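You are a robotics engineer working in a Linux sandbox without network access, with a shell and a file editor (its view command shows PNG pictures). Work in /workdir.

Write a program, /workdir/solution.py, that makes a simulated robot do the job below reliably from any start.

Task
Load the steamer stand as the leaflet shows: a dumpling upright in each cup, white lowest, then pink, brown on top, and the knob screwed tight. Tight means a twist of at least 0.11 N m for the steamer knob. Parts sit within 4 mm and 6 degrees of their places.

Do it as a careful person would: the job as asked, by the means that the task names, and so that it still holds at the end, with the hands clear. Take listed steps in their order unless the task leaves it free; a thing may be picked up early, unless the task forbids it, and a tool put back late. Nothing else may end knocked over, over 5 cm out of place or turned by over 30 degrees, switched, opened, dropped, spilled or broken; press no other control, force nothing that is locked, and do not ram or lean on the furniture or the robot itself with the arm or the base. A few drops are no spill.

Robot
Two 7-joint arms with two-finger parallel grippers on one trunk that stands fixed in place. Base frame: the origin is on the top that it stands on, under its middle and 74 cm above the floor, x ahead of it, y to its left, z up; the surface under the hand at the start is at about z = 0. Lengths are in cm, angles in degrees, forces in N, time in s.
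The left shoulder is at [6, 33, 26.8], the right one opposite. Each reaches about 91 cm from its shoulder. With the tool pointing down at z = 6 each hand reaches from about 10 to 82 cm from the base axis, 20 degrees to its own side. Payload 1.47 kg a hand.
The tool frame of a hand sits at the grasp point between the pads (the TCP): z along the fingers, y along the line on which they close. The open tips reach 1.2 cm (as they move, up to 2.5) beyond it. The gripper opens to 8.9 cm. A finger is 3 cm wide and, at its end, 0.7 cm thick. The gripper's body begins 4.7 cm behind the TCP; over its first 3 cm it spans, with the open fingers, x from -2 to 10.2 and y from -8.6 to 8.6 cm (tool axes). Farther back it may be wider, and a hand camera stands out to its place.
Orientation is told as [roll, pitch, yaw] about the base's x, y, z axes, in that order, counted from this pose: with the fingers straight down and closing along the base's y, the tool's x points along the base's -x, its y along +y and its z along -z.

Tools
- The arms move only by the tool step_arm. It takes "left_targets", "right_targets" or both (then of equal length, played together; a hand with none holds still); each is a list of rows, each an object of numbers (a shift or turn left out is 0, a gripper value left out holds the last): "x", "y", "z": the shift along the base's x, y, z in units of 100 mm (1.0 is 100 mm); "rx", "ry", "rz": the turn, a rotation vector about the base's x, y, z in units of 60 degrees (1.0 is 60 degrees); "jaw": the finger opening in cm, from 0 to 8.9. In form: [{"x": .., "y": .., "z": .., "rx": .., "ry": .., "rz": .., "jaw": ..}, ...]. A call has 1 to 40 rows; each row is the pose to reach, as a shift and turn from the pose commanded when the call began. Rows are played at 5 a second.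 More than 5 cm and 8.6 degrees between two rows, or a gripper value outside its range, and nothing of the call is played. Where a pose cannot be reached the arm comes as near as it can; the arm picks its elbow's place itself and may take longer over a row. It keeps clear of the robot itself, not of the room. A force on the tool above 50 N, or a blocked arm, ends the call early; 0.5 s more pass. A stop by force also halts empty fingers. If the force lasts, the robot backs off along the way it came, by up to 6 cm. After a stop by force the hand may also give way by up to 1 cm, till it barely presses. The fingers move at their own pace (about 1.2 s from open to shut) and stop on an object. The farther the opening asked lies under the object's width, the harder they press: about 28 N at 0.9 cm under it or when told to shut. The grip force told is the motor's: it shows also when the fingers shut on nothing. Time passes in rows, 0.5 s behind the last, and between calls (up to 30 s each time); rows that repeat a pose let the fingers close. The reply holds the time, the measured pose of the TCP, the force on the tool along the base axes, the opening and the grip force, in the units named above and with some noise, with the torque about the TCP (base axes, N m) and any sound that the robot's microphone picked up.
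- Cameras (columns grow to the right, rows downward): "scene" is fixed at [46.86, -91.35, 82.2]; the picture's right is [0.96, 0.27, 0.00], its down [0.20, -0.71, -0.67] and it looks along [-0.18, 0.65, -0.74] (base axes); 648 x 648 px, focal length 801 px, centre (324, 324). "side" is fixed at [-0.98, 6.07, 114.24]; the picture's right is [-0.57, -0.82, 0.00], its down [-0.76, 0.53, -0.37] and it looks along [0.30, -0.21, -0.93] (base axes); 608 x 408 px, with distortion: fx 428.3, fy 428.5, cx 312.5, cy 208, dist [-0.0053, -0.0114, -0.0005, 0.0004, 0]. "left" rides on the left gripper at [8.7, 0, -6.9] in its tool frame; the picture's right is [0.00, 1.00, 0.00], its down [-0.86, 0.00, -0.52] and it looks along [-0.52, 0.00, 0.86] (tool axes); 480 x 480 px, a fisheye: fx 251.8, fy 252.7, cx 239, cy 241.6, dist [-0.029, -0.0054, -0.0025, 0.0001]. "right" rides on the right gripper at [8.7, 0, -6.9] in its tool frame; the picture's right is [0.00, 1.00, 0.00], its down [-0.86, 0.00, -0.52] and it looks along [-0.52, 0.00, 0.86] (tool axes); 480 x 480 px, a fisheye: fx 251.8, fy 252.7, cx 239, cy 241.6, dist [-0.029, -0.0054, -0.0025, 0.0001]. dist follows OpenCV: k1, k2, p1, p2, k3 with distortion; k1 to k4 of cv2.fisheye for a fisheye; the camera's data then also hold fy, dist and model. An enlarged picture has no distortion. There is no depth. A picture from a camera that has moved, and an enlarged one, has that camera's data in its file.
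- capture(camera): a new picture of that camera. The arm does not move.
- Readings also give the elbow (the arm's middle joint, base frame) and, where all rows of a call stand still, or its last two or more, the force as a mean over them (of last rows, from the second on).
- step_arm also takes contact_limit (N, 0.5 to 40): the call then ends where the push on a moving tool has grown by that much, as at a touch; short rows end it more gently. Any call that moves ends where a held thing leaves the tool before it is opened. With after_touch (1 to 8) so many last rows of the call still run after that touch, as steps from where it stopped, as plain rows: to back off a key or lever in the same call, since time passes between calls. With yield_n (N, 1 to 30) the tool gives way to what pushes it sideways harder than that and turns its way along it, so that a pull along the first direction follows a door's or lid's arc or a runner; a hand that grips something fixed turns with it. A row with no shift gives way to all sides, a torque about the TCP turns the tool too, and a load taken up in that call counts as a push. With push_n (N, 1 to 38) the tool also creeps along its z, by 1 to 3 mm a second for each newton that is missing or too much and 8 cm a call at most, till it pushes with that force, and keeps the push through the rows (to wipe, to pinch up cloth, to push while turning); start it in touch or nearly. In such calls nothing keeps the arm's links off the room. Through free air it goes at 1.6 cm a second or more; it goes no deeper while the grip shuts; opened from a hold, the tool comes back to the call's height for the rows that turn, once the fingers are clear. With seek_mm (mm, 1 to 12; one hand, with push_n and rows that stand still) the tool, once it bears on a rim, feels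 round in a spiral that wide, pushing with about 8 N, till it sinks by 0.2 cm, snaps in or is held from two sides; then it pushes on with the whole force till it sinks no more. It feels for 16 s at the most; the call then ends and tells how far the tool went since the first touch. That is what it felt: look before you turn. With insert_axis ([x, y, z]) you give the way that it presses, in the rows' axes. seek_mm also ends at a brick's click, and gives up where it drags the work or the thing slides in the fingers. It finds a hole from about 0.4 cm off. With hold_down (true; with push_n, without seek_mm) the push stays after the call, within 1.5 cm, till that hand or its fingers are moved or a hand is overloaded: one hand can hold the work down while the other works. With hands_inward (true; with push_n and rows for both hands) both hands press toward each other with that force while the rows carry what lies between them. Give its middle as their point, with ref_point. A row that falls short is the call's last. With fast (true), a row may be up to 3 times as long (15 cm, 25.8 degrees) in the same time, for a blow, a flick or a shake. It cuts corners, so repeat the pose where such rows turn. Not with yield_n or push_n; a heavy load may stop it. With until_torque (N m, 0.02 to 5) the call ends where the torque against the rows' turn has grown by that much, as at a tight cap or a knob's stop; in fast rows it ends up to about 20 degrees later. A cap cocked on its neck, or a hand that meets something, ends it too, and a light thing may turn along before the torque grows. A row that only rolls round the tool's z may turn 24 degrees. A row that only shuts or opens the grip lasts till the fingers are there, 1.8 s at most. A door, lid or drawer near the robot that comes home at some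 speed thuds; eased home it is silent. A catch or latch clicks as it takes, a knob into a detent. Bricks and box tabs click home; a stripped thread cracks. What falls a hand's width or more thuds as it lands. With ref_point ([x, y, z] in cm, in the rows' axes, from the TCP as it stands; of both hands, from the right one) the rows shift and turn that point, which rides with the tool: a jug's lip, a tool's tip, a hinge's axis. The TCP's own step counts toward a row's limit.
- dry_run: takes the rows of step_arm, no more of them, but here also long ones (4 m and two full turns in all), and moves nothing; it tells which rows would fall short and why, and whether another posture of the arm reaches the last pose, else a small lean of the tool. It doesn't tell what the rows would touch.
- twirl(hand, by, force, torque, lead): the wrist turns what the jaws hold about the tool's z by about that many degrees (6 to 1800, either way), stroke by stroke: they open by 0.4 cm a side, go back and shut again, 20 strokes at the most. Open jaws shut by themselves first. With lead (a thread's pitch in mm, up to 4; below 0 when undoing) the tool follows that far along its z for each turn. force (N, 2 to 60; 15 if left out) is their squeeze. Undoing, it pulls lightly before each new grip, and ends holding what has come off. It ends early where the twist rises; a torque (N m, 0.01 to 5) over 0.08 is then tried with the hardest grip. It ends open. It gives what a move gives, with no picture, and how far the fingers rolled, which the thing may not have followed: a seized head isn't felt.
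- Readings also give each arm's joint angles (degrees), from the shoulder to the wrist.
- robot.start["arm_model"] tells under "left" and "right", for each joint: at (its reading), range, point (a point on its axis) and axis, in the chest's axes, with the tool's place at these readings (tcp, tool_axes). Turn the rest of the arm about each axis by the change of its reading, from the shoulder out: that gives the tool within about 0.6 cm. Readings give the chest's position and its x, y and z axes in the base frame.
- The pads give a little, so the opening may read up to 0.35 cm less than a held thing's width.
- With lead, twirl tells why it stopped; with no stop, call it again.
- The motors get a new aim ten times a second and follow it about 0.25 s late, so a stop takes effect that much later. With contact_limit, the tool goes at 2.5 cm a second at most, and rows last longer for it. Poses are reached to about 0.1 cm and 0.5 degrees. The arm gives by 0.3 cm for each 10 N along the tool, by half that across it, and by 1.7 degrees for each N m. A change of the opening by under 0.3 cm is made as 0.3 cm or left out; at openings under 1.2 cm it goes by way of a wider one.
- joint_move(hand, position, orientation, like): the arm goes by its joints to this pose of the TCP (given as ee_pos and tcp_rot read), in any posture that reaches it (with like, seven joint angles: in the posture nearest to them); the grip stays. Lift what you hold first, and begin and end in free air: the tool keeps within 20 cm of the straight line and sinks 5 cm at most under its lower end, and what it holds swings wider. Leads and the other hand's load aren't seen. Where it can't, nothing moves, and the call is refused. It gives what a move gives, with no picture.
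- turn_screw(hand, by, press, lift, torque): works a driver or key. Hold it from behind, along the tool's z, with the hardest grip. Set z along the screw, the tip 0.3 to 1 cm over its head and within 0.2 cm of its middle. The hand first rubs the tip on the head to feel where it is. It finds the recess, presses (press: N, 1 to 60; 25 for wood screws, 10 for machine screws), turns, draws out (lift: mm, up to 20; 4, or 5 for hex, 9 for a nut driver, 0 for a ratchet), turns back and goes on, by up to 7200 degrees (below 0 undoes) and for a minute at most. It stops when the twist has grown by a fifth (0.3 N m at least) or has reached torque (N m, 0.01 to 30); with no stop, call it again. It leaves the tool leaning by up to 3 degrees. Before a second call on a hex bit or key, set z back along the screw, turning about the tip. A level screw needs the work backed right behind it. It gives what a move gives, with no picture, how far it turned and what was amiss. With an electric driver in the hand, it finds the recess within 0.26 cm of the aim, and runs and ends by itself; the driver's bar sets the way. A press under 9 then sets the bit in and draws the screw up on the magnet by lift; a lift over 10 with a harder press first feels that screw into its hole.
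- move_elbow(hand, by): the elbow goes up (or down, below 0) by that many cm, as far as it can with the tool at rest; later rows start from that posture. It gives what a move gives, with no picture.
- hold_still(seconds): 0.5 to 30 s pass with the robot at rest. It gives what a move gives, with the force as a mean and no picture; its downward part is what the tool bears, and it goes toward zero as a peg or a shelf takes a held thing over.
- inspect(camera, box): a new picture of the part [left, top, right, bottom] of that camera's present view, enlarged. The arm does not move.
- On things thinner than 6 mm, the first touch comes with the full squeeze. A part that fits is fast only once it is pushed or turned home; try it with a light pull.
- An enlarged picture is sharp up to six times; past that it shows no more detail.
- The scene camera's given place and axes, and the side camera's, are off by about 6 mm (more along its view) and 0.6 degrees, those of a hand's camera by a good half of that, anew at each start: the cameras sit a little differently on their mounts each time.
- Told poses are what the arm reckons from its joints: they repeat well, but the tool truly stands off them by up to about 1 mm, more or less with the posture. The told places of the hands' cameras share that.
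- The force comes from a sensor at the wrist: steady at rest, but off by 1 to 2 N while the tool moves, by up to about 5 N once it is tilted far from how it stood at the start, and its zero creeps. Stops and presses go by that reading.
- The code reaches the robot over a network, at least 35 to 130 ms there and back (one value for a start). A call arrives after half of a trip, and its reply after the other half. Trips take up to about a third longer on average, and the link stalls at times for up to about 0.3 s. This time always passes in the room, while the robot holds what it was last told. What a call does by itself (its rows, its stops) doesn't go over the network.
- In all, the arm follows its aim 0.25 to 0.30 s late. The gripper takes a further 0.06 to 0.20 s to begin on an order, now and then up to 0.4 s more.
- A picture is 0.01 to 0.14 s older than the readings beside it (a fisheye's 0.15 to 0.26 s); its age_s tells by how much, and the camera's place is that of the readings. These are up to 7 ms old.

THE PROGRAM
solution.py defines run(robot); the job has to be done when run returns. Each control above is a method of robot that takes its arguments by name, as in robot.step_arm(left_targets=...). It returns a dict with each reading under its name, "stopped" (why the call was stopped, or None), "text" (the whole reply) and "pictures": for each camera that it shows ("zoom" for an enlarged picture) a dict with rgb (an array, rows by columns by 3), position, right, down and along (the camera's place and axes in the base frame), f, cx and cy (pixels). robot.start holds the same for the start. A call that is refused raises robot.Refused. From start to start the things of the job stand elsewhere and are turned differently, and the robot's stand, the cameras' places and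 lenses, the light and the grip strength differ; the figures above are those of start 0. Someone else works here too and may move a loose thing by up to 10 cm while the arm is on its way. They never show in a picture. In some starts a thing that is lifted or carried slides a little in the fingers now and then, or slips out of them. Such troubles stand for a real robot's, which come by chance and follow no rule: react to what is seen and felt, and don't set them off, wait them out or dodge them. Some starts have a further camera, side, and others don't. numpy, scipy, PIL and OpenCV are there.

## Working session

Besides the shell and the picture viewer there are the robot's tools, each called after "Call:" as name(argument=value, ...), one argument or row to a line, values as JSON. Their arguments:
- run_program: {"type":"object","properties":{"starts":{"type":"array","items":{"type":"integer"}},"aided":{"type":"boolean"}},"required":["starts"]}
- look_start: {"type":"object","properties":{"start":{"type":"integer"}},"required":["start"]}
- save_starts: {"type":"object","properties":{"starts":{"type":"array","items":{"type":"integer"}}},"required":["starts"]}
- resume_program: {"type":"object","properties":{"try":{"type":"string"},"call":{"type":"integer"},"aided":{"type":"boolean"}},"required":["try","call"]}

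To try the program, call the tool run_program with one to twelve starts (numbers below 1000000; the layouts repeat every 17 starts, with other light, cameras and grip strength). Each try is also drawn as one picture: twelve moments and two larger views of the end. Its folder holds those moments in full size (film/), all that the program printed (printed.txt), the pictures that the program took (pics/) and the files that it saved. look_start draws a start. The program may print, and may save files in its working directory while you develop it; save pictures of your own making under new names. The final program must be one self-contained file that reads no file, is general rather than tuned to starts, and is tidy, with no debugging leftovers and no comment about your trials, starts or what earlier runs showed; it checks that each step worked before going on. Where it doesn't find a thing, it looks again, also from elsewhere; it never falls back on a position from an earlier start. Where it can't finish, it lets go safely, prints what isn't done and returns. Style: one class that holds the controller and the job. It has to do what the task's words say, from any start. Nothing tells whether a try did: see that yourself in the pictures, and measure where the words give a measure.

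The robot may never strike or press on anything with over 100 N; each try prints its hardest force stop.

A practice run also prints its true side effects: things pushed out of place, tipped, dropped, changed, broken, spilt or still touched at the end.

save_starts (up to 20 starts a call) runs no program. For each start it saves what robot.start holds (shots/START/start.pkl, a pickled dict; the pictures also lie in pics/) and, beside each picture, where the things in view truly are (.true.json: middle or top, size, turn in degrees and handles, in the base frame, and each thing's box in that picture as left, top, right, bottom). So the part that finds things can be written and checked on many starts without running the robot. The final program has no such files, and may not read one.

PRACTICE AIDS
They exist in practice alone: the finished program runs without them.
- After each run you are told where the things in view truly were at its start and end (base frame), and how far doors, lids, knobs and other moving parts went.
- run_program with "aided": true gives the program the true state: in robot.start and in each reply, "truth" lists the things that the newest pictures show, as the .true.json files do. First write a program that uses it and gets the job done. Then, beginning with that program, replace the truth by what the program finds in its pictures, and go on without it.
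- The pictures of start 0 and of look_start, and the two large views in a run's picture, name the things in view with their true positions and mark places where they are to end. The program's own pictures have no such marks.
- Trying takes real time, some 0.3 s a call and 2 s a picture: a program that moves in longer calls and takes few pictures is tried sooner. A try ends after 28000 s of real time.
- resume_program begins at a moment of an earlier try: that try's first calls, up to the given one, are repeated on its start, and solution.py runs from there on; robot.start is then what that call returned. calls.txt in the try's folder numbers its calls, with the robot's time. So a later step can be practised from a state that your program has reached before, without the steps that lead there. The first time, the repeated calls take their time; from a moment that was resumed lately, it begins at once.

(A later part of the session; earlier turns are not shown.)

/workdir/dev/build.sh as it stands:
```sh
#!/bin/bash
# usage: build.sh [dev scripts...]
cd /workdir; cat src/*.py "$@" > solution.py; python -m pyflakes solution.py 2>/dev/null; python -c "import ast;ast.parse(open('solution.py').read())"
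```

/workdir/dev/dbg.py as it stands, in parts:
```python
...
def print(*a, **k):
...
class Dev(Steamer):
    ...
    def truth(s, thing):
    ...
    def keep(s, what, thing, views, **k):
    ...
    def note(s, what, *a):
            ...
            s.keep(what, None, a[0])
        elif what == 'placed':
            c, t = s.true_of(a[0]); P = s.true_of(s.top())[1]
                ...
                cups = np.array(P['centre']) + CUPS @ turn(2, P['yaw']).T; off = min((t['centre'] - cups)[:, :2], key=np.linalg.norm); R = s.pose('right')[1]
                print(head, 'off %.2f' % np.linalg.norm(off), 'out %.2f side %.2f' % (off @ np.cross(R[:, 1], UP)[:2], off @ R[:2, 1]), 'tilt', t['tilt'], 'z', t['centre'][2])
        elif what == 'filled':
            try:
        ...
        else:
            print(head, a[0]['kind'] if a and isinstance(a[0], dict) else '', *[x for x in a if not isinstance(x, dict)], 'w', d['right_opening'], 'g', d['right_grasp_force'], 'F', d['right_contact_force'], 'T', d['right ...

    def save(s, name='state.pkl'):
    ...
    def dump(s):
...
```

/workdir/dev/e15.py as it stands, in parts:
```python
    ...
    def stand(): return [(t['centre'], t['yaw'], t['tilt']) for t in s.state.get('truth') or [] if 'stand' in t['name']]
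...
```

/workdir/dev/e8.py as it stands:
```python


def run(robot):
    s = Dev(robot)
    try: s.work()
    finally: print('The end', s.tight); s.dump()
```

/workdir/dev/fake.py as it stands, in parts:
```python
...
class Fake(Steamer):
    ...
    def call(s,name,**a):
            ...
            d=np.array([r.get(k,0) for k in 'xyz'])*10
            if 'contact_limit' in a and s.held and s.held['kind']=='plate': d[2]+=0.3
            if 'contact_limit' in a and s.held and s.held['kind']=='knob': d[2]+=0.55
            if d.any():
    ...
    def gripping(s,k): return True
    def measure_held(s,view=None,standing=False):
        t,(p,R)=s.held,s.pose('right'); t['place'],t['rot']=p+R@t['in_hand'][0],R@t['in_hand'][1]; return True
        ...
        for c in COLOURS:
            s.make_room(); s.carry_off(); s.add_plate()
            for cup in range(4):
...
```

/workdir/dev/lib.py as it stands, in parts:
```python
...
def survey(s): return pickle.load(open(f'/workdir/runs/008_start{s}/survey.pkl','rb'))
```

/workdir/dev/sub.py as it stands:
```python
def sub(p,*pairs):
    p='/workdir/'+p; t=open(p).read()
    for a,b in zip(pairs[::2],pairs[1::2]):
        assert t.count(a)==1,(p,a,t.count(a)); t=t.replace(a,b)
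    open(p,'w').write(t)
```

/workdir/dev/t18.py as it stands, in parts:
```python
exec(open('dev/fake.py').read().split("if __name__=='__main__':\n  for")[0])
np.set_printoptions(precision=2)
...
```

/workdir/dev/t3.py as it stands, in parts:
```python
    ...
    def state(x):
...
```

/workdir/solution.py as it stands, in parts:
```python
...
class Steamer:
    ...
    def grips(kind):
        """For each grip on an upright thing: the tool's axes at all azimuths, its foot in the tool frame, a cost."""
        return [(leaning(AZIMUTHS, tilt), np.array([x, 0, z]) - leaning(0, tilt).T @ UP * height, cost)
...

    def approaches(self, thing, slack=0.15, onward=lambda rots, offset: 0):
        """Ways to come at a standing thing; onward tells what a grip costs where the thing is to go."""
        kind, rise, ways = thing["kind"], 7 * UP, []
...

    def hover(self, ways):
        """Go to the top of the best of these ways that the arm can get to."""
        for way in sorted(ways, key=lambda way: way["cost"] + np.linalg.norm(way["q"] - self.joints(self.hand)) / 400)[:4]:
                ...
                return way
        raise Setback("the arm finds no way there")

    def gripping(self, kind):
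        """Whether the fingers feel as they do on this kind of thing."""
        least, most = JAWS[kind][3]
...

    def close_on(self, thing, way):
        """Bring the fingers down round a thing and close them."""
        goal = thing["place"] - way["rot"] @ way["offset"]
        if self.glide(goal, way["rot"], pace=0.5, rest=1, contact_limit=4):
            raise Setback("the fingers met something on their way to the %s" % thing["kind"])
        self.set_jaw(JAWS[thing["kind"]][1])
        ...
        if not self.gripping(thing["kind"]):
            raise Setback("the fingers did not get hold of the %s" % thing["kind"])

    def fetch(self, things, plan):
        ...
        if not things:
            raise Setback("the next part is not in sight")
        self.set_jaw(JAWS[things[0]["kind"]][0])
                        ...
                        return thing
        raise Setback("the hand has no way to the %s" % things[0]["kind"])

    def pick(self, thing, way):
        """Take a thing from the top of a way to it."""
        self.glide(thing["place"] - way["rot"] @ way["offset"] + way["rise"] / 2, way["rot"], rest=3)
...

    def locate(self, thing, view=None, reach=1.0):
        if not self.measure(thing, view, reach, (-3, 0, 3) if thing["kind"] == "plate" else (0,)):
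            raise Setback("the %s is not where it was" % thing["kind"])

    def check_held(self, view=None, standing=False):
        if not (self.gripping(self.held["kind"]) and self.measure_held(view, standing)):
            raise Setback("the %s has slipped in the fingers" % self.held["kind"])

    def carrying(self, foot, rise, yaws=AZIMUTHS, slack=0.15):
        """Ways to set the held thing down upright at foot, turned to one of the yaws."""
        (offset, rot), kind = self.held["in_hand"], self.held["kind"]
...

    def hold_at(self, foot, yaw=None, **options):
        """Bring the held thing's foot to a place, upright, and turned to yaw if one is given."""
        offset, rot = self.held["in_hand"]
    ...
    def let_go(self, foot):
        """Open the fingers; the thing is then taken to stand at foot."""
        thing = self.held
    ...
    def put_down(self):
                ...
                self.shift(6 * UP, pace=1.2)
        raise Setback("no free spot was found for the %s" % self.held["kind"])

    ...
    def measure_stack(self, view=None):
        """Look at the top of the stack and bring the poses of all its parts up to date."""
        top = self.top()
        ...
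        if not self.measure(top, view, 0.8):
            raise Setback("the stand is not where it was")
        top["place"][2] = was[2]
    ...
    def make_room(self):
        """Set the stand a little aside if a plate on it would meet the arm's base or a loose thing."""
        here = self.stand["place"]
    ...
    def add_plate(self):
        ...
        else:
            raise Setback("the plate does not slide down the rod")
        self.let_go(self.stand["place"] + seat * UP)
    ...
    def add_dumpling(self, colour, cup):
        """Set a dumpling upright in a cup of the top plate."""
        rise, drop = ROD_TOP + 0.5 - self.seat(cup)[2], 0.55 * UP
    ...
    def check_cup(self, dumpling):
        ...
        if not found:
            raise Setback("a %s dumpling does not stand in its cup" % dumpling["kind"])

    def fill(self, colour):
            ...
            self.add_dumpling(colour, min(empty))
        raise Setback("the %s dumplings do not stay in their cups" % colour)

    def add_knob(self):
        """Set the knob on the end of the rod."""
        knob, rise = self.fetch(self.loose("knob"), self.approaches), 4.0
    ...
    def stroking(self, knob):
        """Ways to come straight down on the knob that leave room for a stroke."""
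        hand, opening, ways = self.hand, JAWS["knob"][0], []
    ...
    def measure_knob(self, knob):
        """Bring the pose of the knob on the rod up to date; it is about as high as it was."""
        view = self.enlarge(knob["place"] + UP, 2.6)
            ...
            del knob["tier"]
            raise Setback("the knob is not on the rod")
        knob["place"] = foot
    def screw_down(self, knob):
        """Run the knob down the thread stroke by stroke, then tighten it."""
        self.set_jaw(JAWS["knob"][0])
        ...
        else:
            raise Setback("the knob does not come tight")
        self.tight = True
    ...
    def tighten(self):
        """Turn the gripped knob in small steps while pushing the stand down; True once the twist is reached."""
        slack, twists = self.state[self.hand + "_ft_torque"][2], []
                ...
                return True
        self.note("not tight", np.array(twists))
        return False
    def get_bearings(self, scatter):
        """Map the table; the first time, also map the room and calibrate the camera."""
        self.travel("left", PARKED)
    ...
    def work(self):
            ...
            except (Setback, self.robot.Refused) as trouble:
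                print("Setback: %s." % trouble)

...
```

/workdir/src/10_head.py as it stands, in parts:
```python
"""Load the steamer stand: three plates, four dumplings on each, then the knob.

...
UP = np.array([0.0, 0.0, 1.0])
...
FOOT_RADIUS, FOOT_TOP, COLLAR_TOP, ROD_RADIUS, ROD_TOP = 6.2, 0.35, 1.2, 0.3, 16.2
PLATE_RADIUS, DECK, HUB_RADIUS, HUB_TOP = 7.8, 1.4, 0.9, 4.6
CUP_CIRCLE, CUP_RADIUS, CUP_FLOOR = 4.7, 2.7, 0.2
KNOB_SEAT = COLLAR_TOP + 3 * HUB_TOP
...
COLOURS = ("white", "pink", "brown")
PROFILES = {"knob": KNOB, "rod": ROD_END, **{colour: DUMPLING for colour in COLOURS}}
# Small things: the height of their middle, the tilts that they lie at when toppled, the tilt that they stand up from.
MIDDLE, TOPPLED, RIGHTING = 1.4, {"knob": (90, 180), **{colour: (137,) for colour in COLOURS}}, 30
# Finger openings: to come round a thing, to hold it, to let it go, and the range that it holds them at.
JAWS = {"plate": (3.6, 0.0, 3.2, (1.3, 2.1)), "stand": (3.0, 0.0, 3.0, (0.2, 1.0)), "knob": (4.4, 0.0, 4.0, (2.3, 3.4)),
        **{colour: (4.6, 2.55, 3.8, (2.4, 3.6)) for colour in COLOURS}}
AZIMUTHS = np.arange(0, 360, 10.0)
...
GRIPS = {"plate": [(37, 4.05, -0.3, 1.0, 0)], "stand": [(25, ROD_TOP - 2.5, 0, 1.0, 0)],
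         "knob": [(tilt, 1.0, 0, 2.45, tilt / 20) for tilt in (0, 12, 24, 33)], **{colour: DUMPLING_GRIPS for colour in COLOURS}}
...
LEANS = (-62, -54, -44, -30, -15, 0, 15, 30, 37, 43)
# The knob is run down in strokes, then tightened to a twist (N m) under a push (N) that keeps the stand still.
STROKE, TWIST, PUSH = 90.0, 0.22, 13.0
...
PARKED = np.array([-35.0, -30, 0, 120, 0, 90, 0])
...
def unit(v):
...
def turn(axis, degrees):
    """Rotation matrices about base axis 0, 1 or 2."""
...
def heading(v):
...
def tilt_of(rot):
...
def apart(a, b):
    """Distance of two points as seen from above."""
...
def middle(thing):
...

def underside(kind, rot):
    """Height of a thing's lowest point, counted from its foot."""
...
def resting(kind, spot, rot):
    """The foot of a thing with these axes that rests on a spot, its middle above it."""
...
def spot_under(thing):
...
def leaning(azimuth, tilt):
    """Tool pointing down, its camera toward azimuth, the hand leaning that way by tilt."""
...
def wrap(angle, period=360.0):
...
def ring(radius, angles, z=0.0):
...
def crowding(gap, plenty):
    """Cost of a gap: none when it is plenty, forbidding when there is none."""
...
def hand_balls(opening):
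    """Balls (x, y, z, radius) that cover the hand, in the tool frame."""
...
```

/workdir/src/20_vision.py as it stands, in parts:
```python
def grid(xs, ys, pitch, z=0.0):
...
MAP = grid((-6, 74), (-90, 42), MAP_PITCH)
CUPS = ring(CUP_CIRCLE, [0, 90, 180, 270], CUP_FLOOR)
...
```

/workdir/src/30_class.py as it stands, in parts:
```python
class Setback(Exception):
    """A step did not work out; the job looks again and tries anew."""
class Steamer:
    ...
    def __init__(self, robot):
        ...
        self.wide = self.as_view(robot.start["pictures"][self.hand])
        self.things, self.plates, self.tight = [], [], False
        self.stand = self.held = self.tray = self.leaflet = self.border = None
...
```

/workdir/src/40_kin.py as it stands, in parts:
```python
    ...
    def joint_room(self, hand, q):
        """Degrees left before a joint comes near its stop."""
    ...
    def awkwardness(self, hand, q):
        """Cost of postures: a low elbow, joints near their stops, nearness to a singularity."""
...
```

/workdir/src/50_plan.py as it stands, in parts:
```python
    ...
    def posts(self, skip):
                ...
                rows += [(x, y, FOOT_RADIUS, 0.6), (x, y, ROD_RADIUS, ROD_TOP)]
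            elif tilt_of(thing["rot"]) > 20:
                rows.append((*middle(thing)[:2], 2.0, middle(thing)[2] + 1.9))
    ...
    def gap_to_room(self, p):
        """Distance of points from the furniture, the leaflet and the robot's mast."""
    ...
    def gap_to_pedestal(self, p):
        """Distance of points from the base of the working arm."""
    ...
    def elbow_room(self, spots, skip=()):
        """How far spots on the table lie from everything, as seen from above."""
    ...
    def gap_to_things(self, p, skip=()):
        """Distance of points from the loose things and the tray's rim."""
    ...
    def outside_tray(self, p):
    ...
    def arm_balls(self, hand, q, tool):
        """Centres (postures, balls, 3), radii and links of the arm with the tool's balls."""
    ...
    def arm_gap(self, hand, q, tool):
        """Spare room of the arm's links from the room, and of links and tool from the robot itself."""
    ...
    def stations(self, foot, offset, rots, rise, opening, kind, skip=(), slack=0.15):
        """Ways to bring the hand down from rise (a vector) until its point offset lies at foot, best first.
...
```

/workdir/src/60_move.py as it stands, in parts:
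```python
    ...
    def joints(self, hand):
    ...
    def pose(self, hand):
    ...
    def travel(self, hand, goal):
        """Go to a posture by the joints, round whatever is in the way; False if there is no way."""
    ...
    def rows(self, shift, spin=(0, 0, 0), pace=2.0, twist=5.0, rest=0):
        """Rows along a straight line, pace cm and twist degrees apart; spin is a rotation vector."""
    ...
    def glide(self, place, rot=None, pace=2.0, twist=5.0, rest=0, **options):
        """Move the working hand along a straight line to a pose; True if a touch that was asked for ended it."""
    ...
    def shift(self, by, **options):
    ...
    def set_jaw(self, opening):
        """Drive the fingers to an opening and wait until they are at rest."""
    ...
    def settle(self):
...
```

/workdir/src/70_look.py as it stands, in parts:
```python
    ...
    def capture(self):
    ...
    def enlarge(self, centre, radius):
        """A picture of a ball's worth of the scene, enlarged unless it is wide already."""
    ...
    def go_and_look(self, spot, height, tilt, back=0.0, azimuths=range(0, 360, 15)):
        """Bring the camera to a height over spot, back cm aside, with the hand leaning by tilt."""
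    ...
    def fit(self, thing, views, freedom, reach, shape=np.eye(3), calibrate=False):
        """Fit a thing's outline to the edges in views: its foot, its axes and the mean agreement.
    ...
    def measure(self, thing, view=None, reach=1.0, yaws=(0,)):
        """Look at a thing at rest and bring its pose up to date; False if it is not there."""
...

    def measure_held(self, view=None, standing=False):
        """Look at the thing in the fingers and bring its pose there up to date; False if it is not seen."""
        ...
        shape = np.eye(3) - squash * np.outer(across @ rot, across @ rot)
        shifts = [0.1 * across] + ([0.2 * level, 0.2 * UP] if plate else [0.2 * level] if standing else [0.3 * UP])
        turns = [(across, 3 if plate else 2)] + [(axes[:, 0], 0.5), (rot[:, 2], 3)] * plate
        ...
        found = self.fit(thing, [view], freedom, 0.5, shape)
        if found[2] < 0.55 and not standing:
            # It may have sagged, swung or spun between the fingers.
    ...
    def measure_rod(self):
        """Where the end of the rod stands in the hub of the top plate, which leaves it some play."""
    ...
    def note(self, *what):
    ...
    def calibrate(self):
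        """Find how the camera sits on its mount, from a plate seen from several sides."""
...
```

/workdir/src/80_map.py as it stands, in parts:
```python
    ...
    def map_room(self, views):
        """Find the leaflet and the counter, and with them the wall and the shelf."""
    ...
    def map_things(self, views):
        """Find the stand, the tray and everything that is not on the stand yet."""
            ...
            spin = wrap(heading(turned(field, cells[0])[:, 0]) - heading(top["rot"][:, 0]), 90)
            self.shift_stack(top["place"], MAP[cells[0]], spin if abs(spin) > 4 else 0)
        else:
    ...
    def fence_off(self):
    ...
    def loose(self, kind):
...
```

```bash
cd /workdir && cp src/90_job.py src_old/90_job_b.py && cat > src/85_hand.py <<'EOF'

    # ------------------------------------------------------------------ handling

    @staticmethod
    def grips(kind):
        """For each grip on an upright thing: the tool's axes at all azimuths, its foot in the tool frame, a cost."""
        return [(leaning(AZIMUTHS, tilt), np.array([x, 0, z]) - leaning(0, tilt).T @ UP * height, cost)
                for tilt, height, x, z, cost in GRIPS[kind]]

    def rise_at(self, thing):
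        """The way up from a thing to where the arm may swing: clear of the rod, and of the arm's own base."""
        place = thing["place"]
        if apart(place, self.stand["place"]) < PLATE_RADIUS:
            return max(ROD_TOP + 0.5 - place[2], 7) * UP
        if thing["kind"] in PROFILES and self.gap_to_pedestal(place + 5 * UP) < 3.2:
            return 7 * UP + 4.5 * unit((place - self.arm[self.hand]["points"][0]) * [1, 1, 0])
        return 7 * UP

    def approaches(self, thing, slack=0.15, onward=lambda rots, offset: 0):
        """Ways to come at a standing thing; onward tells what a grip costs where the thing is to go."""
        kind, ways = thing["kind"], []
        sunk = DROPS[0] * (kind in PROFILES and self.gap_to_things(thing["place"][None] + 0.3 * UP, [thing])[0] < -0.5)
        for rots, offset, cost in self.grips(kind):
            offset = offset - rots[0].T @ UP * sunk
            there = self.stations(thing["place"], offset, thing["rot"] @ rots, self.rise_at(thing), JAWS[kind][0], kind, [thing], slack)
            cost += onward(rots, offset) if there else 0
            ways += [dict(way, cost=way["cost"] + cost) for way in there if cost < 99]
            if any(way["cost"] < 6 for way in ways):
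                break
        return ways

    def rescues(self, thing, slack=0.15):
        """Ways to come at a toppled thing, across its axis; best are those from which the hand can stand it up."""
        kind, axis, ways = thing["kind"], thing["rot"][:, 2], []
        for lean in LEANS:
            rots = leaning(heading(axis) + AZIMUTHS, lean)
            skew = abs(rots[:, :, 1] @ axis)
            pinch = PINCH - rots[0].T @ UP * 0.35 * abs(np.sin(np.radians(lean)))
            for way in self.stations(middle(thing), pinch, rots[skew < (0.2 if slack > 0 else 2)], self.rise_at(thing),
                                     JAWS[kind][0], kind, [thing], slack):
                held = way["rot"].T @ thing["rot"]
                left = tilt_of(leaning(0, np.arange(LEANS[0], LEANS[-1] + 1)) @ held).min()
                cost = way["cost"] + 10 * abs(held[1, 2]) + left / 12 + 8 * (left > RIGHTING) + abs(lean) / 60
                ways.append(dict(way, cost=cost, offset=pinch - MIDDLE * held[:, 2]))
        return ways

    def hover(self, ways):
        """Go to the top of the best of these ways that the arm can get to."""
        for way in sorted(ways, key=lambda way: way["cost"] + np.linalg.norm(way["q"] - self.joints(self.hand)) / 400)[:4]:
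            if self.travel(self.hand, way["q"]):
                self.settle()
                return way
        raise Setback("the arm finds no way there")

    def gripping(self, kind):
        """Whether the fingers feel as they do on this kind of thing."""
        least, most = JAWS[kind][3]
        return least < self.opening(self.hand) < most and self.state[self.hand + "_grasp_force"] > 1.0

    def close_on(self, thing, way):
        """Bring the fingers down round a thing and close them."""
        goal = thing["place"] - way["rot"] @ way["offset"]
        if self.glide(goal, way["rot"], pace=0.5, rest=1, contact_limit=4):
            raise Setback("the fingers met something on their way to the %s" % thing["kind"])
        self.set_jaw(JAWS[thing["kind"]][1])
        self.note("gripped", thing)
        if not self.gripping(thing["kind"]):
            raise Setback("the fingers did not get hold of the %s" % thing["kind"])

    def fetch(self, things, plan):
        """Take one of these things along a way that plan(thing, slack) offers; a toppled one is stood up first."""
        if not things:
            raise Setback("the next part is not in sight")
        for slack in (0.15, -0.35):
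            for thing in sorted(things, key=lambda thing: (toppled(thing), apart(thing["place"], self.stand["place"]))):
                for _ in range(8):
                    was = dict(thing)
                    ways = (self.rescues if toppled(was) else plan)(thing, slack)
                    if not ways:
                        break
                    self.set_jaw(JAWS[thing["kind"]][0])
                    way = self.hover(ways)
                    self.locate(thing, reach=1.2)
                    if apart(was["place"], thing["place"]) < 0.8 and tilt_of(was["rot"].T @ thing["rot"]) < (15 if toppled(was) else 3):
                        self.pick(thing, way)
                        if not toppled(was):
                            return thing
                        self.put_down()
        raise Setback("the hand has no way to the %s" % things[0]["kind"])

    def pick(self, thing, way):
        """Take a thing from the top of a way to it."""
        self.glide(thing["place"] - way["rot"] @ way["offset"] + way["rise"] / 2, way["rot"], rest=3)
        self.locate(thing, reach=0.4)
        self.close_on(thing, way)
        self.take_hold(thing)
        self.shift(way["rise"] / 10, pace=0.2)
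        self.shift(way["rise"] * 0.9, pace=1.2, rest=2)
        self.check_held()

    def take_hold(self, thing):
        tool, axes = self.pose(self.hand)
        thing["in_hand"] = (thing["place"] - tool) @ axes, axes.T @ thing["rot"]
        self.held = thing

    def locate(self, thing, view=None, reach=1.0):
        if not self.measure(thing, view, reach, (-3, 0, 3) if thing["kind"] == "plate" else (0,)):
            raise Setback("the %s is not where it was" % thing["kind"])

    def check_held(self, view=None):
        if not (self.gripping(self.held["kind"]) and self.measure_held(view)):
            raise Setback("the %s has slipped in the fingers" % self.held["kind"])

    def carrying(self, foot, rise, yaws=AZIMUTHS, slack=0.15):
        """Ways to set the held thing down upright at foot, turned to one of the yaws."""
        (offset, rot), kind = self.held["in_hand"], self.held["kind"]
        return self.stations(foot, offset, turn(2, yaws) @ rot.T, rise * UP, JAWS[kind][2], kind, slack=slack)

    def hold_at(self, foot, yaw=None, **options):
        """Bring the held thing's foot to a place, upright, and turned to yaw if one is given."""
        offset, rot = self.held["in_hand"]
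        now = self.pose(self.hand)[1] @ rot
        righted = Rotation.align_vectors(UP, now[:, 2])[0].as_matrix() @ now
        if yaw is not None:
            righted = turn(2, wrap(yaw - heading(righted[:, 0]), 90)) @ righted
        return self.glide(foot - righted @ rot.T @ offset, righted @ rot.T, **options)

    def held_pose(self):
        (tool, axes), (offset, rot) = self.pose(self.hand), self.held["in_hand"]
        return tool + axes @ offset, axes @ rot

    def let_go(self, foot):
        """Open the fingers; the thing is then taken to stand at foot."""
        thing = self.held
        thing.update(place=foot, rot=turn(2, heading(self.held_pose()[1][:, 0])))
        self.held = None
        self.set_jaw(JAWS[thing["kind"]][2])

    def free_spots(self, radius):
        """Some spots of the bare table with room for a thing, the best first."""
        spots = grid((24, 52), (-76, self.border), 1.5).reshape(-1, 3)
        cost = (crowding(self.elbow_room(spots) - radius - 0.5, 6) + np.linalg.norm(spots - self.pose(self.hand)[0], axis=1) / 40
                + 3 * (np.linalg.norm(spots - self.stand["place"], axis=1) < 20))
        if self.tray:
            cost += 99 * (self.outside_tray(spots) < 0)
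        return [spots[k] for k in np.argsort(cost)[:60:10] if cost[k] < 99]

    def landings(self):
        """Ways to set the held thing on the table: upright, or so that it stands up, or else lying handier than it did."""
        kind, (offset, rot) = self.held["kind"], self.held["in_hand"]
        spots = self.free_spots(PLATE_RADIUS if kind == "plate" else 3.0)
        turns = [turn(2, AZIMUTHS) @ rot.T] + [leaning(AZIMUTHS, lean) for lean in np.linspace(LEANS[0], LEANS[-1], 16)]
        for rots in sorted(turns, key=lambda rots: tilt_of(rots[0] @ rot)):
            tilt = tilt_of(rots[0] @ rot)
            if tilt > RIGHTING and all(abs(tilt - lying) > 8 for lying in TOPPLED.get(kind, ())):
                continue
            height = MIDDLE * (rots[0] @ rot)[2, 2] - underside(kind, rots[0] @ rot)
            for spot in spots:
                ways = self.stations(spot + (height + 0.15) * UP, offset + MIDDLE * rot[:, 2], rots, 7 * UP, JAWS[kind][0], kind)
                if tilt > RIGHTING:
                    ways = list({round(heading(way["rot"][:, 1]) / 40): way for way in ways[::-1]}.values())
                    for way in ways:
                        lying = dict(kind=kind, place=resting(kind, spot, way["rot"] @ rot), rot=way["rot"] @ rot)
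                        way["cost"] += min([later["cost"] for later in self.rescues(lying)], default=50)
                if ways:
                    return spot, ways
        raise Setback("no free spot was found for the %s" % kind)

    def put_down(self):
        """Set the held thing on a free spot of the table, and see how it comes to rest."""
        thing, (spot, ways) = self.held, self.landings()
        self.hover(ways)
        if not self.gripping(thing["kind"]):
            raise Setback("the %s has slipped out of the fingers" % thing["kind"])
        self.measure_held()
        self.shift((1.5 - spot_under(thing)[2]) * UP, pace=0.5, contact_limit=3)
        if not self.state["stopped"]:
            self.shift(-1.35 * UP, pace=0.12, rest=1, contact_limit=2)
        thing["place"], thing["rot"] = self.held_pose()
        rot = thing["rot"] if tilt_of(thing["rot"]) > RIGHTING + 5 else turn(2, heading(thing["rot"][:, 0]))
        thing.update(place=resting(thing["kind"], spot_under(thing) * [1, 1, 0], rot), rot=rot)
        self.held = None
        self.set_jaw(JAWS[thing["kind"]][0])
        self.shift(7 * UP, pace=1.0, rest=2)
        self.locate(thing, reach=1.8)
EOF
cat > src/90_job.py <<'EOF'

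    # ------------------------------------------------------------------ the stack

    def top(self):
        return self.plates[-1] if self.plates else self.stand

    def stack(self):
        return [thing for thing in self.things if "tier" in thing]

    def stacked(self, kind):
        return [thing for thing in self.stack() if thing["kind"] == kind]

    def seat(self, cup):
        return self.top()["place"] + self.top()["rot"] @ CUPS[cup]

    def measure_stack(self, view=None, yaws=(0,)):
        """Look at the top of the stack and bring the poses of all its parts up to date."""
        top = self.top()
        was = top["place"]
        if not self.measure(top, view, 0.8, yaws):
            raise Setback("the stand is not where it was")
        top["place"][2] = was[2]
        self.shift_stack(was, top["place"], 0, but=top)

    def make_room(self):
        """Set the stand a little aside if a plate on it would meet the arm's base or a loose thing."""
        here = self.stand["place"]
        if self.elbow_room(here, self.stack()) > PLATE_RADIUS + 0.6:
            return
        spots = here + grid((-4, 4.1), (-4, 4.1), 0.25).reshape(-1, 3)
        shifts = np.linalg.norm(spots - here, axis=1)
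        merit = np.minimum(self.elbow_room(spots, self.stack()), PLATE_RADIUS + 1.4) - 0.3 * shifts - 99 * (shifts > 4)
        aside = spots[merit.argmax()] - here
        (rots, offset, _), opening = self.grips("stand")[0], JAWS["stand"][0]
        self.set_jaw(opening)
        way = self.hover(self.stations(here, offset, rots, 6 * UP + aside / 2, opening, "stand", [self.stand]))
        self.measure_stack()
        self.glide(self.stand["place"] - way["rot"] @ offset + 5 * UP, way["rot"])
        self.close_on(self.stand, way)
        start = self.pose(self.hand)[0]
        self.shift(0.3 * UP)
        self.shift(aside, pace=0.4, contact_limit=8)
        self.shift(-0.3 * UP, rest=1)
        self.shift_stack(self.stand["place"], self.stand["place"] + self.pose(self.hand)[0] - start, 0)
        self.set_jaw(opening)
        self.shift(6 * UP, rest=2)
        self.measure_stack()

    def walled_in(self, thing):
        """Whether the stack, as it grows, will keep the hand from a small thing before that thing's turn comes."""
        tier = COLOURS.index(thing["kind"]) if thing["kind"] in COLOURS else len(COLOURS) - 1
        if tier < len(self.plates) or apart(thing["place"], self.stand["place"]) > 20:
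            return False
        foot, present = self.stand["place"] + (COLLAR_TOP + tier * HUB_TOP) * UP, self.things
        self.things = [thing, self.stand, dict(kind="plate", place=foot)] + [
            dict(kind=COLOURS[tier], place=foot + cup, rot=np.eye(3)) for cup in ring(CUP_CIRCLE, range(0, 360, 45), CUP_FLOOR)]
        ways, self.things = toppled(thing) or self.approaches(thing, 0.0), present
        return toppled(thing) or not ways and bool(self.approaches(thing, -0.35))

    def carry_off(self):
        """Set small things on the free table if they lie on a plate, or where the stack is to grow."""
        for thing in [thing for thing in self.things if thing["kind"] in PROFILES and "tier" not in thing]:
            spot = spot_under(thing)
            if (any(apart(spot, plate["place"]) < PLATE_RADIUS and spot[2] >= plate["place"][2] for plate in self.loose("plate") + self.plates[-1:])
                    or not self.plates and apart(spot, self.stand["place"]) < PLATE_RADIUS + 2.3 or self.walled_in(thing)):
                self.fetch([thing], self.approaches)
                self.put_down()

    # ------------------------------------------------------------------ plates

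    def best_facing(self):
        """The yaw of the plates that lets the hand get to all four cups most easily."""
        def effort(yaw):
            costs = []
            for foot in self.stand["place"] + np.outer([COLLAR_TOP, COLLAR_TOP + 2 * HUB_TOP], UP):
                for cup in ring(CUP_CIRCLE, yaw + np.arange(0, 360, 90), CUP_FLOOR):
                    ways = next(filter(None, (self.ways_into(foot + cup, offset, rots, COLOURS[0])
                                              for rots, offset, _ in self.grips(COLOURS[0]))), [dict(cost=40)])
                    costs.append(ways[0]["cost"])
            return np.linalg.norm(costs)

        return min(range(0, 90, 15), key=effort)

    def thread_on(self, axis, home, yaw=None):
        """Lower the held thing over the rod's end until its foot is below home; where it butts, try a little aside."""
        across = unit(self.pose(self.hand)[1][:, 1] * [1, 1, 0])
        for deeper, aside in PECKS:
            self.hold_at(axis + deeper * np.cross(across, UP) + aside * across + (ROD_TOP + 0.35) * UP, yaw, rest=3)
            self.shift(-1.3 * UP, pace=0.1, contact_limit=5)
            self.check_held()
            self.note("peck", self.held, deeper, aside, self.held["place"])
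            if self.held["place"][2] < home:
                return
            self.shift((ROD_TOP + 0.35 - self.held["place"][2]) * UP)
        raise Setback("the %s does not go onto the rod" % self.held["kind"])

    def add_plate(self):
        """Thread a plate onto the rod, its cups over those of the lowest plate, and lower it to its seat."""
        seat = COLLAR_TOP + len(self.plates) * HUB_TOP
        rise, (rots, offset, _) = ROD_TOP + 1.0 - seat, self.grips("plate")[0]
        facing = heading(self.plates[0]["rot"][:, 0]) if self.plates else self.best_facing()
        onto = self.stations(self.stand["place"] + seat * UP, offset, rots, rise * UP, JAWS["plate"][2], "plate")

        def plan(plate, slack):
            ways = []
            for way in self.approaches(plate, slack):
                costs = [last["cost"] for last in onto
                         if abs(wrap(heading((last["rot"] @ way["rot"].T @ plate["rot"])[:, 0]) - facing, 90)) <= 5]
                if costs:
                    ways.append(dict(way, cost=way["cost"] + min(costs)))
            return ways

        plate = self.fetch(self.loose("plate"), plan)
        self.hover(self.carrying(self.stand["place"] + seat * UP, rise, facing + np.arange(0, 360, 90)))
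        for _ in range(3):
            view = self.capture()
            self.check_held(view)
            self.measure_stack(view)
            if apart(plate["place"], self.stand["place"]) < 0.15:
                break
            self.hold_at(self.stand["place"] + (ROD_TOP + 0.7) * UP, facing, rest=3)
        self.thread_on(self.stand["place"], ROD_TOP - 0.65, facing)
        for _ in range(4):
            self.shift((seat - 0.3 - self.held_pose()[0][2]) * UP, pace=0.5, contact_limit=5)
            self.note("down", plate, self.held_pose()[0])
            if self.held_pose()[0][2] < seat + 0.25:
                break
            self.check_held()
        else:
            raise Setback("the plate does not slide down the rod")
        self.let_go(self.stand["place"] + seat * UP)
        plate["tier"] = len(self.plates)
        self.plates.append(plate)
        self.shift(rise * UP, rest=2)
        self.measure_stack(yaws=np.arange(-45, 45, 3))

    def true_up(self):
        """Turn the top plate by its hub until its cups lie over those of the lowest plate."""
        plate = self.top()
        for _ in range(3):
            skew = wrap(heading(self.plates[0]["rot"][:, 0]) - heading(plate["rot"][:, 0]), 90)
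            if abs(skew) < 3:
                return
            self.set_jaw(JAWS["plate"][0])
            way = self.hover(self.approaches(plate))
            self.measure_stack()
            self.close_on(plate, way)
            self.take_hold(plate)
            self.hold_at(plate["place"], heading(plate["rot"][:, 0]) + np.clip(skew, -25, 25), twist=3, rest=1, contact_limit=8)
            self.let_go(plate["place"])
            self.shift(way["rise"], rest=2)
            self.measure_stack(yaws=np.arange(-45, 45, 3))

    # ------------------------------------------------------------------ dumplings

    def ways_into(self, seat, offset, rots, colour, skip=(), slack=-0.35):
        """Ways to bring a dumpling into a cup; where the fingers have no room there, they let go a little higher."""
        for drop in DROPS:
            ways = self.stations(seat + drop * UP, offset, rots, (ROD_TOP + 0.5 - seat[2]) * UP, JAWS[colour][2], colour, skip, slack)
            if ways:
                return [dict(way, drop=drop * UP, cost=way["cost"] + 12 * (drop - DROPS[0])) for way in ways]
        return []

    def add_dumpling(self, colour, cup):
        """Set a dumpling upright in a cup of the top plate."""
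        def plan(dumpling, slack):
            def onward(rots, offset):
                ways = self.ways_into(self.seat(cup), offset, rots, colour, [dumpling])
                return ways[0]["cost"] if ways else 99

            return self.approaches(dumpling, slack, onward)

        dumpling = self.fetch(self.loose(colour), plan)
        offset, rot = dumpling["in_hand"]
        way = self.hover(self.ways_into(self.seat(cup), offset, turn(2, AZIMUTHS) @ rot.T, colour, slack=-0.5))
        self.measure_stack()
        self.hold_at(self.seat(cup) + 4 * UP, rest=2)
        self.check_held()
        self.measure_stack(self.capture())
        self.hold_at(self.seat(cup) + 2 * UP)
        self.hold_at(self.seat(cup) + way["drop"], pace=0.4, rest=1, contact_limit=4)
        self.note("lowered", dumpling, self.seat(cup), self.held_pose()[0])
        self.let_go(self.seat(cup))
        dumpling.update(tier=self.top()["tier"], cup=cup)
        self.shift(4 * UP, pace=1.0)
        self.shift(way["rise"] - 4 * UP, rest=2)
        view = self.enlarge(self.top()["place"] + 2 * UP, PLATE_RADIUS + 0.8)
        self.measure_stack(view)
        if not self.measure(dumpling, view, 0.8) or toppled(dumpling):
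            del dumpling["tier"], dumpling["cup"]
            raise Setback("a %s dumpling does not stand in its cup" % colour)
        self.note("placed", dumpling, self.seat(cup))

    def review(self, colour):
        """See from above which cups of the top plate hold a dumpling; one that sits badly counts as loose."""
        plate = self.top()
        self.go_and_look(plate["place"], ROD_TOP + 19, -20, -3)
        self.settle()
        view = self.enlarge(plate["place"] + 2 * UP, PLATE_RADIUS + 1)
        self.measure_stack(view, np.arange(-45, 45, 3))
        self.things = [thing for thing in self.things if thing["kind"] != colour or apart(thing["place"], plate["place"]) > PLATE_RADIUS]
        for cup in range(4):
            dumpling = dict(kind=colour, place=self.seat(cup), rot=np.eye(3))
            if self.measure(dumpling, view, 0.9):
                self.things.append(dumpling)
                if not toppled(dumpling) and apart(dumpling["place"], self.seat(cup)) < 0.34:
                    dumpling.update(tier=plate["tier"], cup=cup)
                self.note("reviewed", dumpling, self.seat(cup))

    def fill(self, colour):
        """Bring the top plate to where it has a dumpling standing well in each cup."""
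        if len(self.loose(colour) + self.stacked(colour)) < 4:
            self.review(colour)
        for _ in range(3):
            self.true_up()
            self.carry_off()
            for cup in sorted({0, 1, 2, 3} - {thing["cup"] for thing in self.stacked(colour)}):
                self.add_dumpling(colour, cup)
            self.review(colour)
            if len(self.stacked(colour)) == 4:
                self.true_up()
                return
        raise Setback("the %s dumplings do not stay in their cups" % colour)

    # ------------------------------------------------------------------ the knob

    def add_knob(self):
        """Set the knob on the end of the rod."""
        knob, rise = self.fetch(self.loose("knob"), self.approaches), 4.0
        self.hover(self.carrying(self.stand["place"] + KNOB_SEAT * UP, rise))
        self.check_held()
        self.measure_stack(self.capture())
        self.hold_at(self.stand["place"] + (KNOB_SEAT + rise - 0.2) * UP, rest=3)
        self.check_held()
        self.thread_on(self.measure_rod(), ROD_TOP - 0.38)
        self.let_go(knob["place"])
        knob["tier"] = len(self.plates)
        self.shift(rise * UP, rest=2)

    def stroking(self, knob):
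        """Ways to come straight down on the knob that leave room for a stroke."""
        hand, opening, ways = self.hand, JAWS["knob"][0], []
        tool, (rots, offset, _) = hand_balls(opening), self.grips("knob")[0]
        for way in self.stations(knob["place"], offset, rots, 4 * UP, opening, "knob", [knob]):
            q = way["low"] + np.outer(np.linspace(0, STROKE, 7), np.eye(7)[6])
            p = self.arm_balls(hand, q, tool)[0][:, -len(tool):]
            gap = np.minimum(self.arm_gap(hand, q, tool), (self.gap_to_room(p) - tool[:, 3]).min(1) - 1)
            cost = way["cost"] + (crowding(gap, 2.5) + self.awkwardness(hand, q) + 99 * (self.joint_room(hand, q) < 0)).max()
            if cost < 20:
                ways.append(dict(way, cost=cost))
        return ways

    def measure_knob(self, knob):
        """Bring the pose of the knob on the rod up to date; it is about as high as it was."""
        view = self.enlarge(knob["place"] + UP, 2.6)
        foot, _, support = self.fit(knob, [view], np.diag([0.1, 0.1, 0.5, 0, 0, 0])[:3], 0.5)
        self.note("measure", dict(knob, place=foot), view, support)
        if support < 0.45:
            del knob["tier"]
            raise Setback("the knob is not on the rod")
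        knob["place"] = foot

    def screw_down(self, knob):
        """Run the knob down the thread stroke by stroke, then tighten it."""
        self.set_jaw(JAWS["knob"][0])
        way = self.hover(self.stroking(knob))
        self.measure_stack()
        snug = False
        for stroke in range(48):
            if stroke % 4 == 0 or snug:
                if stroke:
                    self.measure_stack(self.capture())
                knob["place"] = np.r_[self.stand["place"][:2], knob["place"][2]]
                self.measure_knob(knob)
            self.close_on(knob, way)
            if snug and knob["place"][2] < KNOB_SEAT + 0.22 and self.tighten():
                break
            snug = self.step(self.rows(-0.03 * UP, -STROKE * UP, twist=9, rest=1), until_torque=0.1)
            self.note("stroke", knob, stroke)
            self.set_jaw(JAWS["knob"][2])
            self.glide(knob["place"] - way["rot"] @ way["offset"], way["rot"], twist=20, rest=1)
        else:
            raise Setback("the knob does not come tight")
        self.tight = True
        self.set_jaw(JAWS["knob"][0])
        self.shift(6 * UP, rest=2)

    def tighten(self):
        """Turn the gripped knob in small steps while pushing the stand down; True once the twist is reached."""
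        slack, twists = self.state[self.hand + "_ft_torque"][2], []
        self.step([{}] * 8, push_n=PUSH, hold_down=True)
        while len(twists) < 20:
            self.step(self.rows(0 * UP, -3 * UP, rest=2))
            twists.append(self.state[self.hand + "_ft_torque"][2] - slack)
            if len(twists) > 1 and min(twists[-2:]) > TWIST:
                self.note("tight", np.array(twists))
                return True
        self.note("not tight", np.array(twists))
        return False

    # ------------------------------------------------------------------ the job

    def get_bearings(self, scatter):
        """Map the table; the first time, also map the room and calibrate the camera."""
        self.travel("left", PARKED)
        views = self.survey(scatter)
        if self.border is None:
            self.map_room(views)
            self.map_things(views)
            self.clutter = 9.0
            self.calibrate()
            self.map_room(views)
        self.map_things(views)
        if self.border is None:
            self.fence_off()

    def load(self):
        """Do what is left of the job, in its order."""
        for tier, colour in enumerate(COLOURS):
            if len(self.plates) == tier:
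                self.carry_off()
                self.make_room()
                self.carry_off()
                self.add_plate()
            if len(self.plates) == tier + 1 and self.filled == tier:
                self.fill(colour)
                self.filled += 1
        if not self.stacked("knob"):
            self.carry_off()
            self.add_knob()
        if not self.tight:
            self.screw_down(self.stacked("knob")[0])
        self.fill(COLOURS[-1])

    def back_off(self):
        """Get the hand clear and empty."""
        self.settle()
        if self.held is not None and ("tier" in self.held or not self.gripping(self.held["kind"])):
            self.things = [thing for thing in self.things if thing is not self.held or "tier" in thing]
            self.held = None
        if self.held is None:
            self.set_jaw(min(self.opening(self.hand) + 0.9, 8.9))
        place = self.pose(self.hand)[0]
        height = ROD_TOP + 6 if self.stand and apart(place, self.stand["place"]) < 11 else 11
        if place[2] < height:
            self.step(self.rows((height - place[2]) * UP, pace=1.0))
        if self.held is not None:
            self.put_down()

    def undone(self):
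        """The steps that are not done, in words."""
        steps = [step for tier, colour in enumerate(COLOURS)
                 for step, done in (("plate %d" % (tier + 1), tier < len(self.plates)),
                                    ("the %s dumplings" % colour, len(self.stacked(colour)) == 4)) if not done]
        return steps + ["the knob"] * (not self.tight)

    def work(self):
        """Try the job until it is done, or until several tries in a row have brought it no further."""
        troubles, stalled, reached = (Setback, self.robot.Refused, ValueError), 0, -1
        while stalled < 7:
            try:
                if reached >= 0:
                    self.back_off()
                self.get_bearings(min(2.0 * stalled, 6))
                self.load()
                break
            except troubles as trouble:
                print("Setback: %s." % trouble)
            stalled = 1 if len(self.stack()) > reached else stalled + 1
            reached = max(reached, len(self.stack()))
        else:
            try:
                self.back_off()
            except troubles:
                if self.held is not None:
                    self.step(self.rows(-self.pose(self.hand)[0][2] * UP, pace=0.5), contact_limit=3)
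                    self.set_jaw(JAWS[self.held["kind"]][0])
                    self.step(self.rows(10 * UP))
        print("Not done: %s." % ", ".join(self.undone()) if self.undone() else "The steamer stand is loaded and its knob is tight.")
EOF
python - <<'EOF'
exec(open('/workdir/dev/sub.py').read())
sub('src/10_head.py',
'(137,) for colour in COLOURS}}, 30','(137,) for colour in COLOURS}}, 42',
'''# The knob is run''','''# Where a toppled thing's middle is held, in the tool frame; how high over a cup's floor a dumpling is let go.
PINCH, DROPS = np.array([0, 0, 1.95]), (0.55, 0.85, 1.1)
# Aims round the rod's end, the likeliest first: along the line of sight, and across it.
PECKS = sorted(((0.11 * i, 0.11 * j) for i in range(-2, 3) for j in range(-2, 3) if i * i + j * j <= 5),
               key=lambda aim: np.hypot(aim[0], 1.3 * aim[1]))
# The knob is run''',
'''def underside(''','''def toppled(thing):
    return bool(thing["kind"] in TOPPLED and tilt_of(thing["rot"]) > 20)


def underside(''')
sub('src/30_class.py','self.things, self.plates, self.tight = [], [], False','self.things, self.plates, self.filled, self.tight = [], [], 0, False')
sub('src/50_plan.py','elif tilt_of(thing["rot"]) > 20:','elif toppled(thing):')
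sub('src/70_look.py','def measure_held(self, view=None, standing=False):','def measure_held(self, view=None):',
' else [0.2 * level] if standing else [0.3 * UP])',' else [0.3 * UP])','if found[2] < 0.55 and not standing:','if found[2] < 0.55:')
sub('dev/dbg.py',"""        elif what == 'placed':""","""        elif what == 'lying':
            s.log[-1].setdefault('lying', []).append((dict(a[0]), a[1]))
            if a[1] > s.log[-1]['support'] - 0.05: print(head, 'tilt %.0f head %.0f sup %.2f' % (tilt_of(a[0]['rot']), heading(a[0]['rot'][:, 2]), a[1]), s.truth(a[0]))
        elif what == 'rod':
            print(head, '#%d' % len(s.log), a[0]['place'], 'vs stand', a[0]['place'][:2] - s.stand['place'][:2], 'sup %.2f' % a[2]); s.keep(what, a[0], [a[1]], support=a[2])
        elif what in ('placed', 'reviewed'):""",
"""print(head, 'off %.2f' % np.linalg.norm(off),""","""print(head, 'seen %.2f' % apart(a[0]['place'], a[1]), 'off %.2f' % np.linalg.norm(off),""",
"""'z', t['centre'][2])""","""'z', t['centre'][2])
            else: print(head, 'seen %.2f' % apart(a[0]['place'], a[1]), 'tilt %.0f' % tilt_of(a[0]['rot']))""")
sub('dev/fake.py',"def measure_held(s,view=None,standing=False):","def measure_rod(s): return s.stand['place']\n    def measure_held(s,view=None):",
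"s.held['kind']=='plate': d[2]+=0.3","s.held['kind']=='plate' and d[2]<-2: d[2]+=0.3","s.held['kind']=='knob': d[2]+=0.55","s.held['kind']=='knob' and s.pose('right')[0][2]>14: d[2]+=0.4",
"s.make_room(); s.carry_off(); s.add_plate()","s.carry_off(); s.make_room(); s.carry_off(); s.add_plate()")
EOF
dev/build.sh dev/dbg.py dev/e8.py; cat dev/lib.py | head -30; (python dev/fake.py 0 1 2 3 4 5 6 7 8 > /tmp/f1.txt 2>&1 &  python dev/fake.py 9 10 11 12 13 14 15 16 > /tmp/f2.txt 2>&1; wait); cat /tmp/f1.txt /tmp/f2.txt
```

```text
import glob,pickle,time,sys,types,os
os.environ.setdefault('OMP_NUM_THREADS','1')
exec(''.join(open(f).read() for f in sorted(glob.glob('/workdir/src/*.py'))))
sys.path.insert(0,'/workdir/dev')
from montage import mont
np.set_printoptions(precision=2,suppress=True,linewidth=170)
SHIFT={0:0,1:-20,2:0,3:-10,4:-10,5:0,6:0,7:-20,8:-20,9:-20,10:-5,11:-15,12:-20,13:0,14:-20,15:-10,16:-20}
def draw(view,pts,col=(0,255,0),im=None,k=1):
    if im is None: im=cv2.resize(view['rgb'][:,:,::-1],None,fx=k,fy=k,interpolation=cv2.INTER_CUBIC)
    for u in project(view,np.reshape(pts,(-1,3))):
        if np.isfinite(u).all() and abs(u).max()<5000: cv2.circle(im,tuple(int(x) for x in ((u+.5)*k-.5)*16),16,col,-1,cv2.LINE_AA,4)
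    return im
SURV=[0,1,2,3,4,5,6,7,8,9,10,12]
def survey(s): return pickle.load(open(f'/workdir/runs/008_start{s}/survey.pkl','rb'))
0 17
   stroking 106 ['0.2']
   moves 52 deg 2601 cpu 9
1 17
   stroking 106 ['1.5']
   moves 51 deg 2568 cpu 9
2 17
   stroking 105 ['0.1']
   moves 53 deg 2510 cpu 10
3 17
   stroking 107 ['0.8']
   moves 49 deg 2525 cpu 9
4 17
      pick [  8. -64.  10.] tilt 20 cost 3.3 [-91. -19.  -6. 160.  28.  41.  71.] moves 7 0.2s
   stroking 107 ['0.7']
   moves 66 deg 2951 cpu 9
5 17
   stroking 107 ['0.7']
   moves 62 deg 2738 cpu 10
6 17
   stroking 106 ['0.2']
   moves 57 deg 2454 cpu 10
7 17
   stroking 106 ['1.5']
   moves 48 deg 2554 cpu 9
8 17
      carried off knob [ 18. -32.   7.] [ 33. -10.   0.]
   stroking 106 ['0.2']
   moves 53 deg 2331 cpu 10
9 17
      pick [ 26. -70.  11.] tilt 14 cost 10.6 [ -41.   -2.  -17.  142.  -23.   35. -100.] moves 1 0.0s
   stroking 106 ['1.1']
   moves 46 deg 2249 cpu 10
10 17
   stroking 105 ['0.1']
   moves 58 deg 2231 cpu 11
11 17
   stroking 106 ['1.3']
   moves 50 deg 2115 cpu 9
12 17
   stroking 107 ['1.6']
   moves 50 deg 2550 cpu 9
13 16
   moves 53 deg 2109 cpu 9
14 16
   moves 44 deg 2142 cpu 8
15 16
      pick [ 57. -65.  10.] tilt 20 cost 2.6 [-15.  35. -13.  91. -15.  58. -74.] moves 9 0.1s
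   moves 53 deg 2264 cpu 10
16 16
   moves 45 deg 2077 cpu 10
```

```bash
cd /workdir && cat > dev/e16.py <<'EOF'


class Top(Dev):
    force = None
    def landings(s):
        if s.force is None: return Dev.landings(s)
        kind, (offset, rot) = s.held['kind'], s.held['in_hand']
        rots = min([leaning(AZIMUTHS, l) for l in range(-62, 20)], key=lambda r: abs(tilt_of(r[0] @ rot) - s.force))
        h = MIDDLE * (rots[0] @ rot)[2, 2] - underside(kind, rots[0] @ rot)
        for spot in s.free_spots(3.0):
            ways = s.stations(spot + (h + 0.15) * UP, offset + MIDDLE * rot[:, 2], rots, 7 * UP, JAWS[kind][0], kind)
            if ways:
                print('   tilt', tilt_of(rots[0] @ rot)); return spot, [dict(w, cost=w['cost'] + 3 * s.rng.random()) for w in ways]
        raise Setback('no spot')

def run(robot):
    s = Top(robot)
    try:
        s.get_bearings(0); used = []
        for kind, tilt in (('white', 38), ('pink', 46), ('brown', 54), ('white', 75), ('pink', 75), ('brown', 75), ('knob', 60)):
            try:
                t = s.fetch([t for t in s.loose(kind) if t['place'][2] > 0.2 or kind == 'knob'], s.approaches); s.force = tilt; s.put_down()
                print('RESULT', kind, tilt, s.truth(t))
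            except Setback as e:
                print('oops', e); s.force = None; s.back_off()
            s.force = None
        s.keep('before', None, [])
        mine = [dict(t) for t in s.things]
        s.get_bearings(0); s.save(); s.things = mine; s.stand = [t for t in mine if t['kind'] == 'stand'][0]
        for t in [t for t in s.things if toppled(t)]:
            try:
                print('RESCUE', t['kind'], t['place'], heading(t['rot'][:, 2])); s.fetch([t], s.approaches); s.put_down(); print('RESCUED', s.truth(t))
            except Setback as e:
                print('oops', e); s.back_off()
    finally: s.dump()
EOF
python - <<'EOF'
exec(open('/workdir/dev/sub.py').read())
sub('src/80_map.py','''            self.shift_stack(top["place"], MAP[cells[0]], spin if abs(spin) > 4 else 0)''','''            self.shift_stack(top["place"], MAP[cells[0]], spin if apart(top["place"], MAP[cells[0]]) > 1.5 else 0)''')
EOF
dev/build.sh dev/dbg.py dev/e16.py
```

```text
(no output)
```

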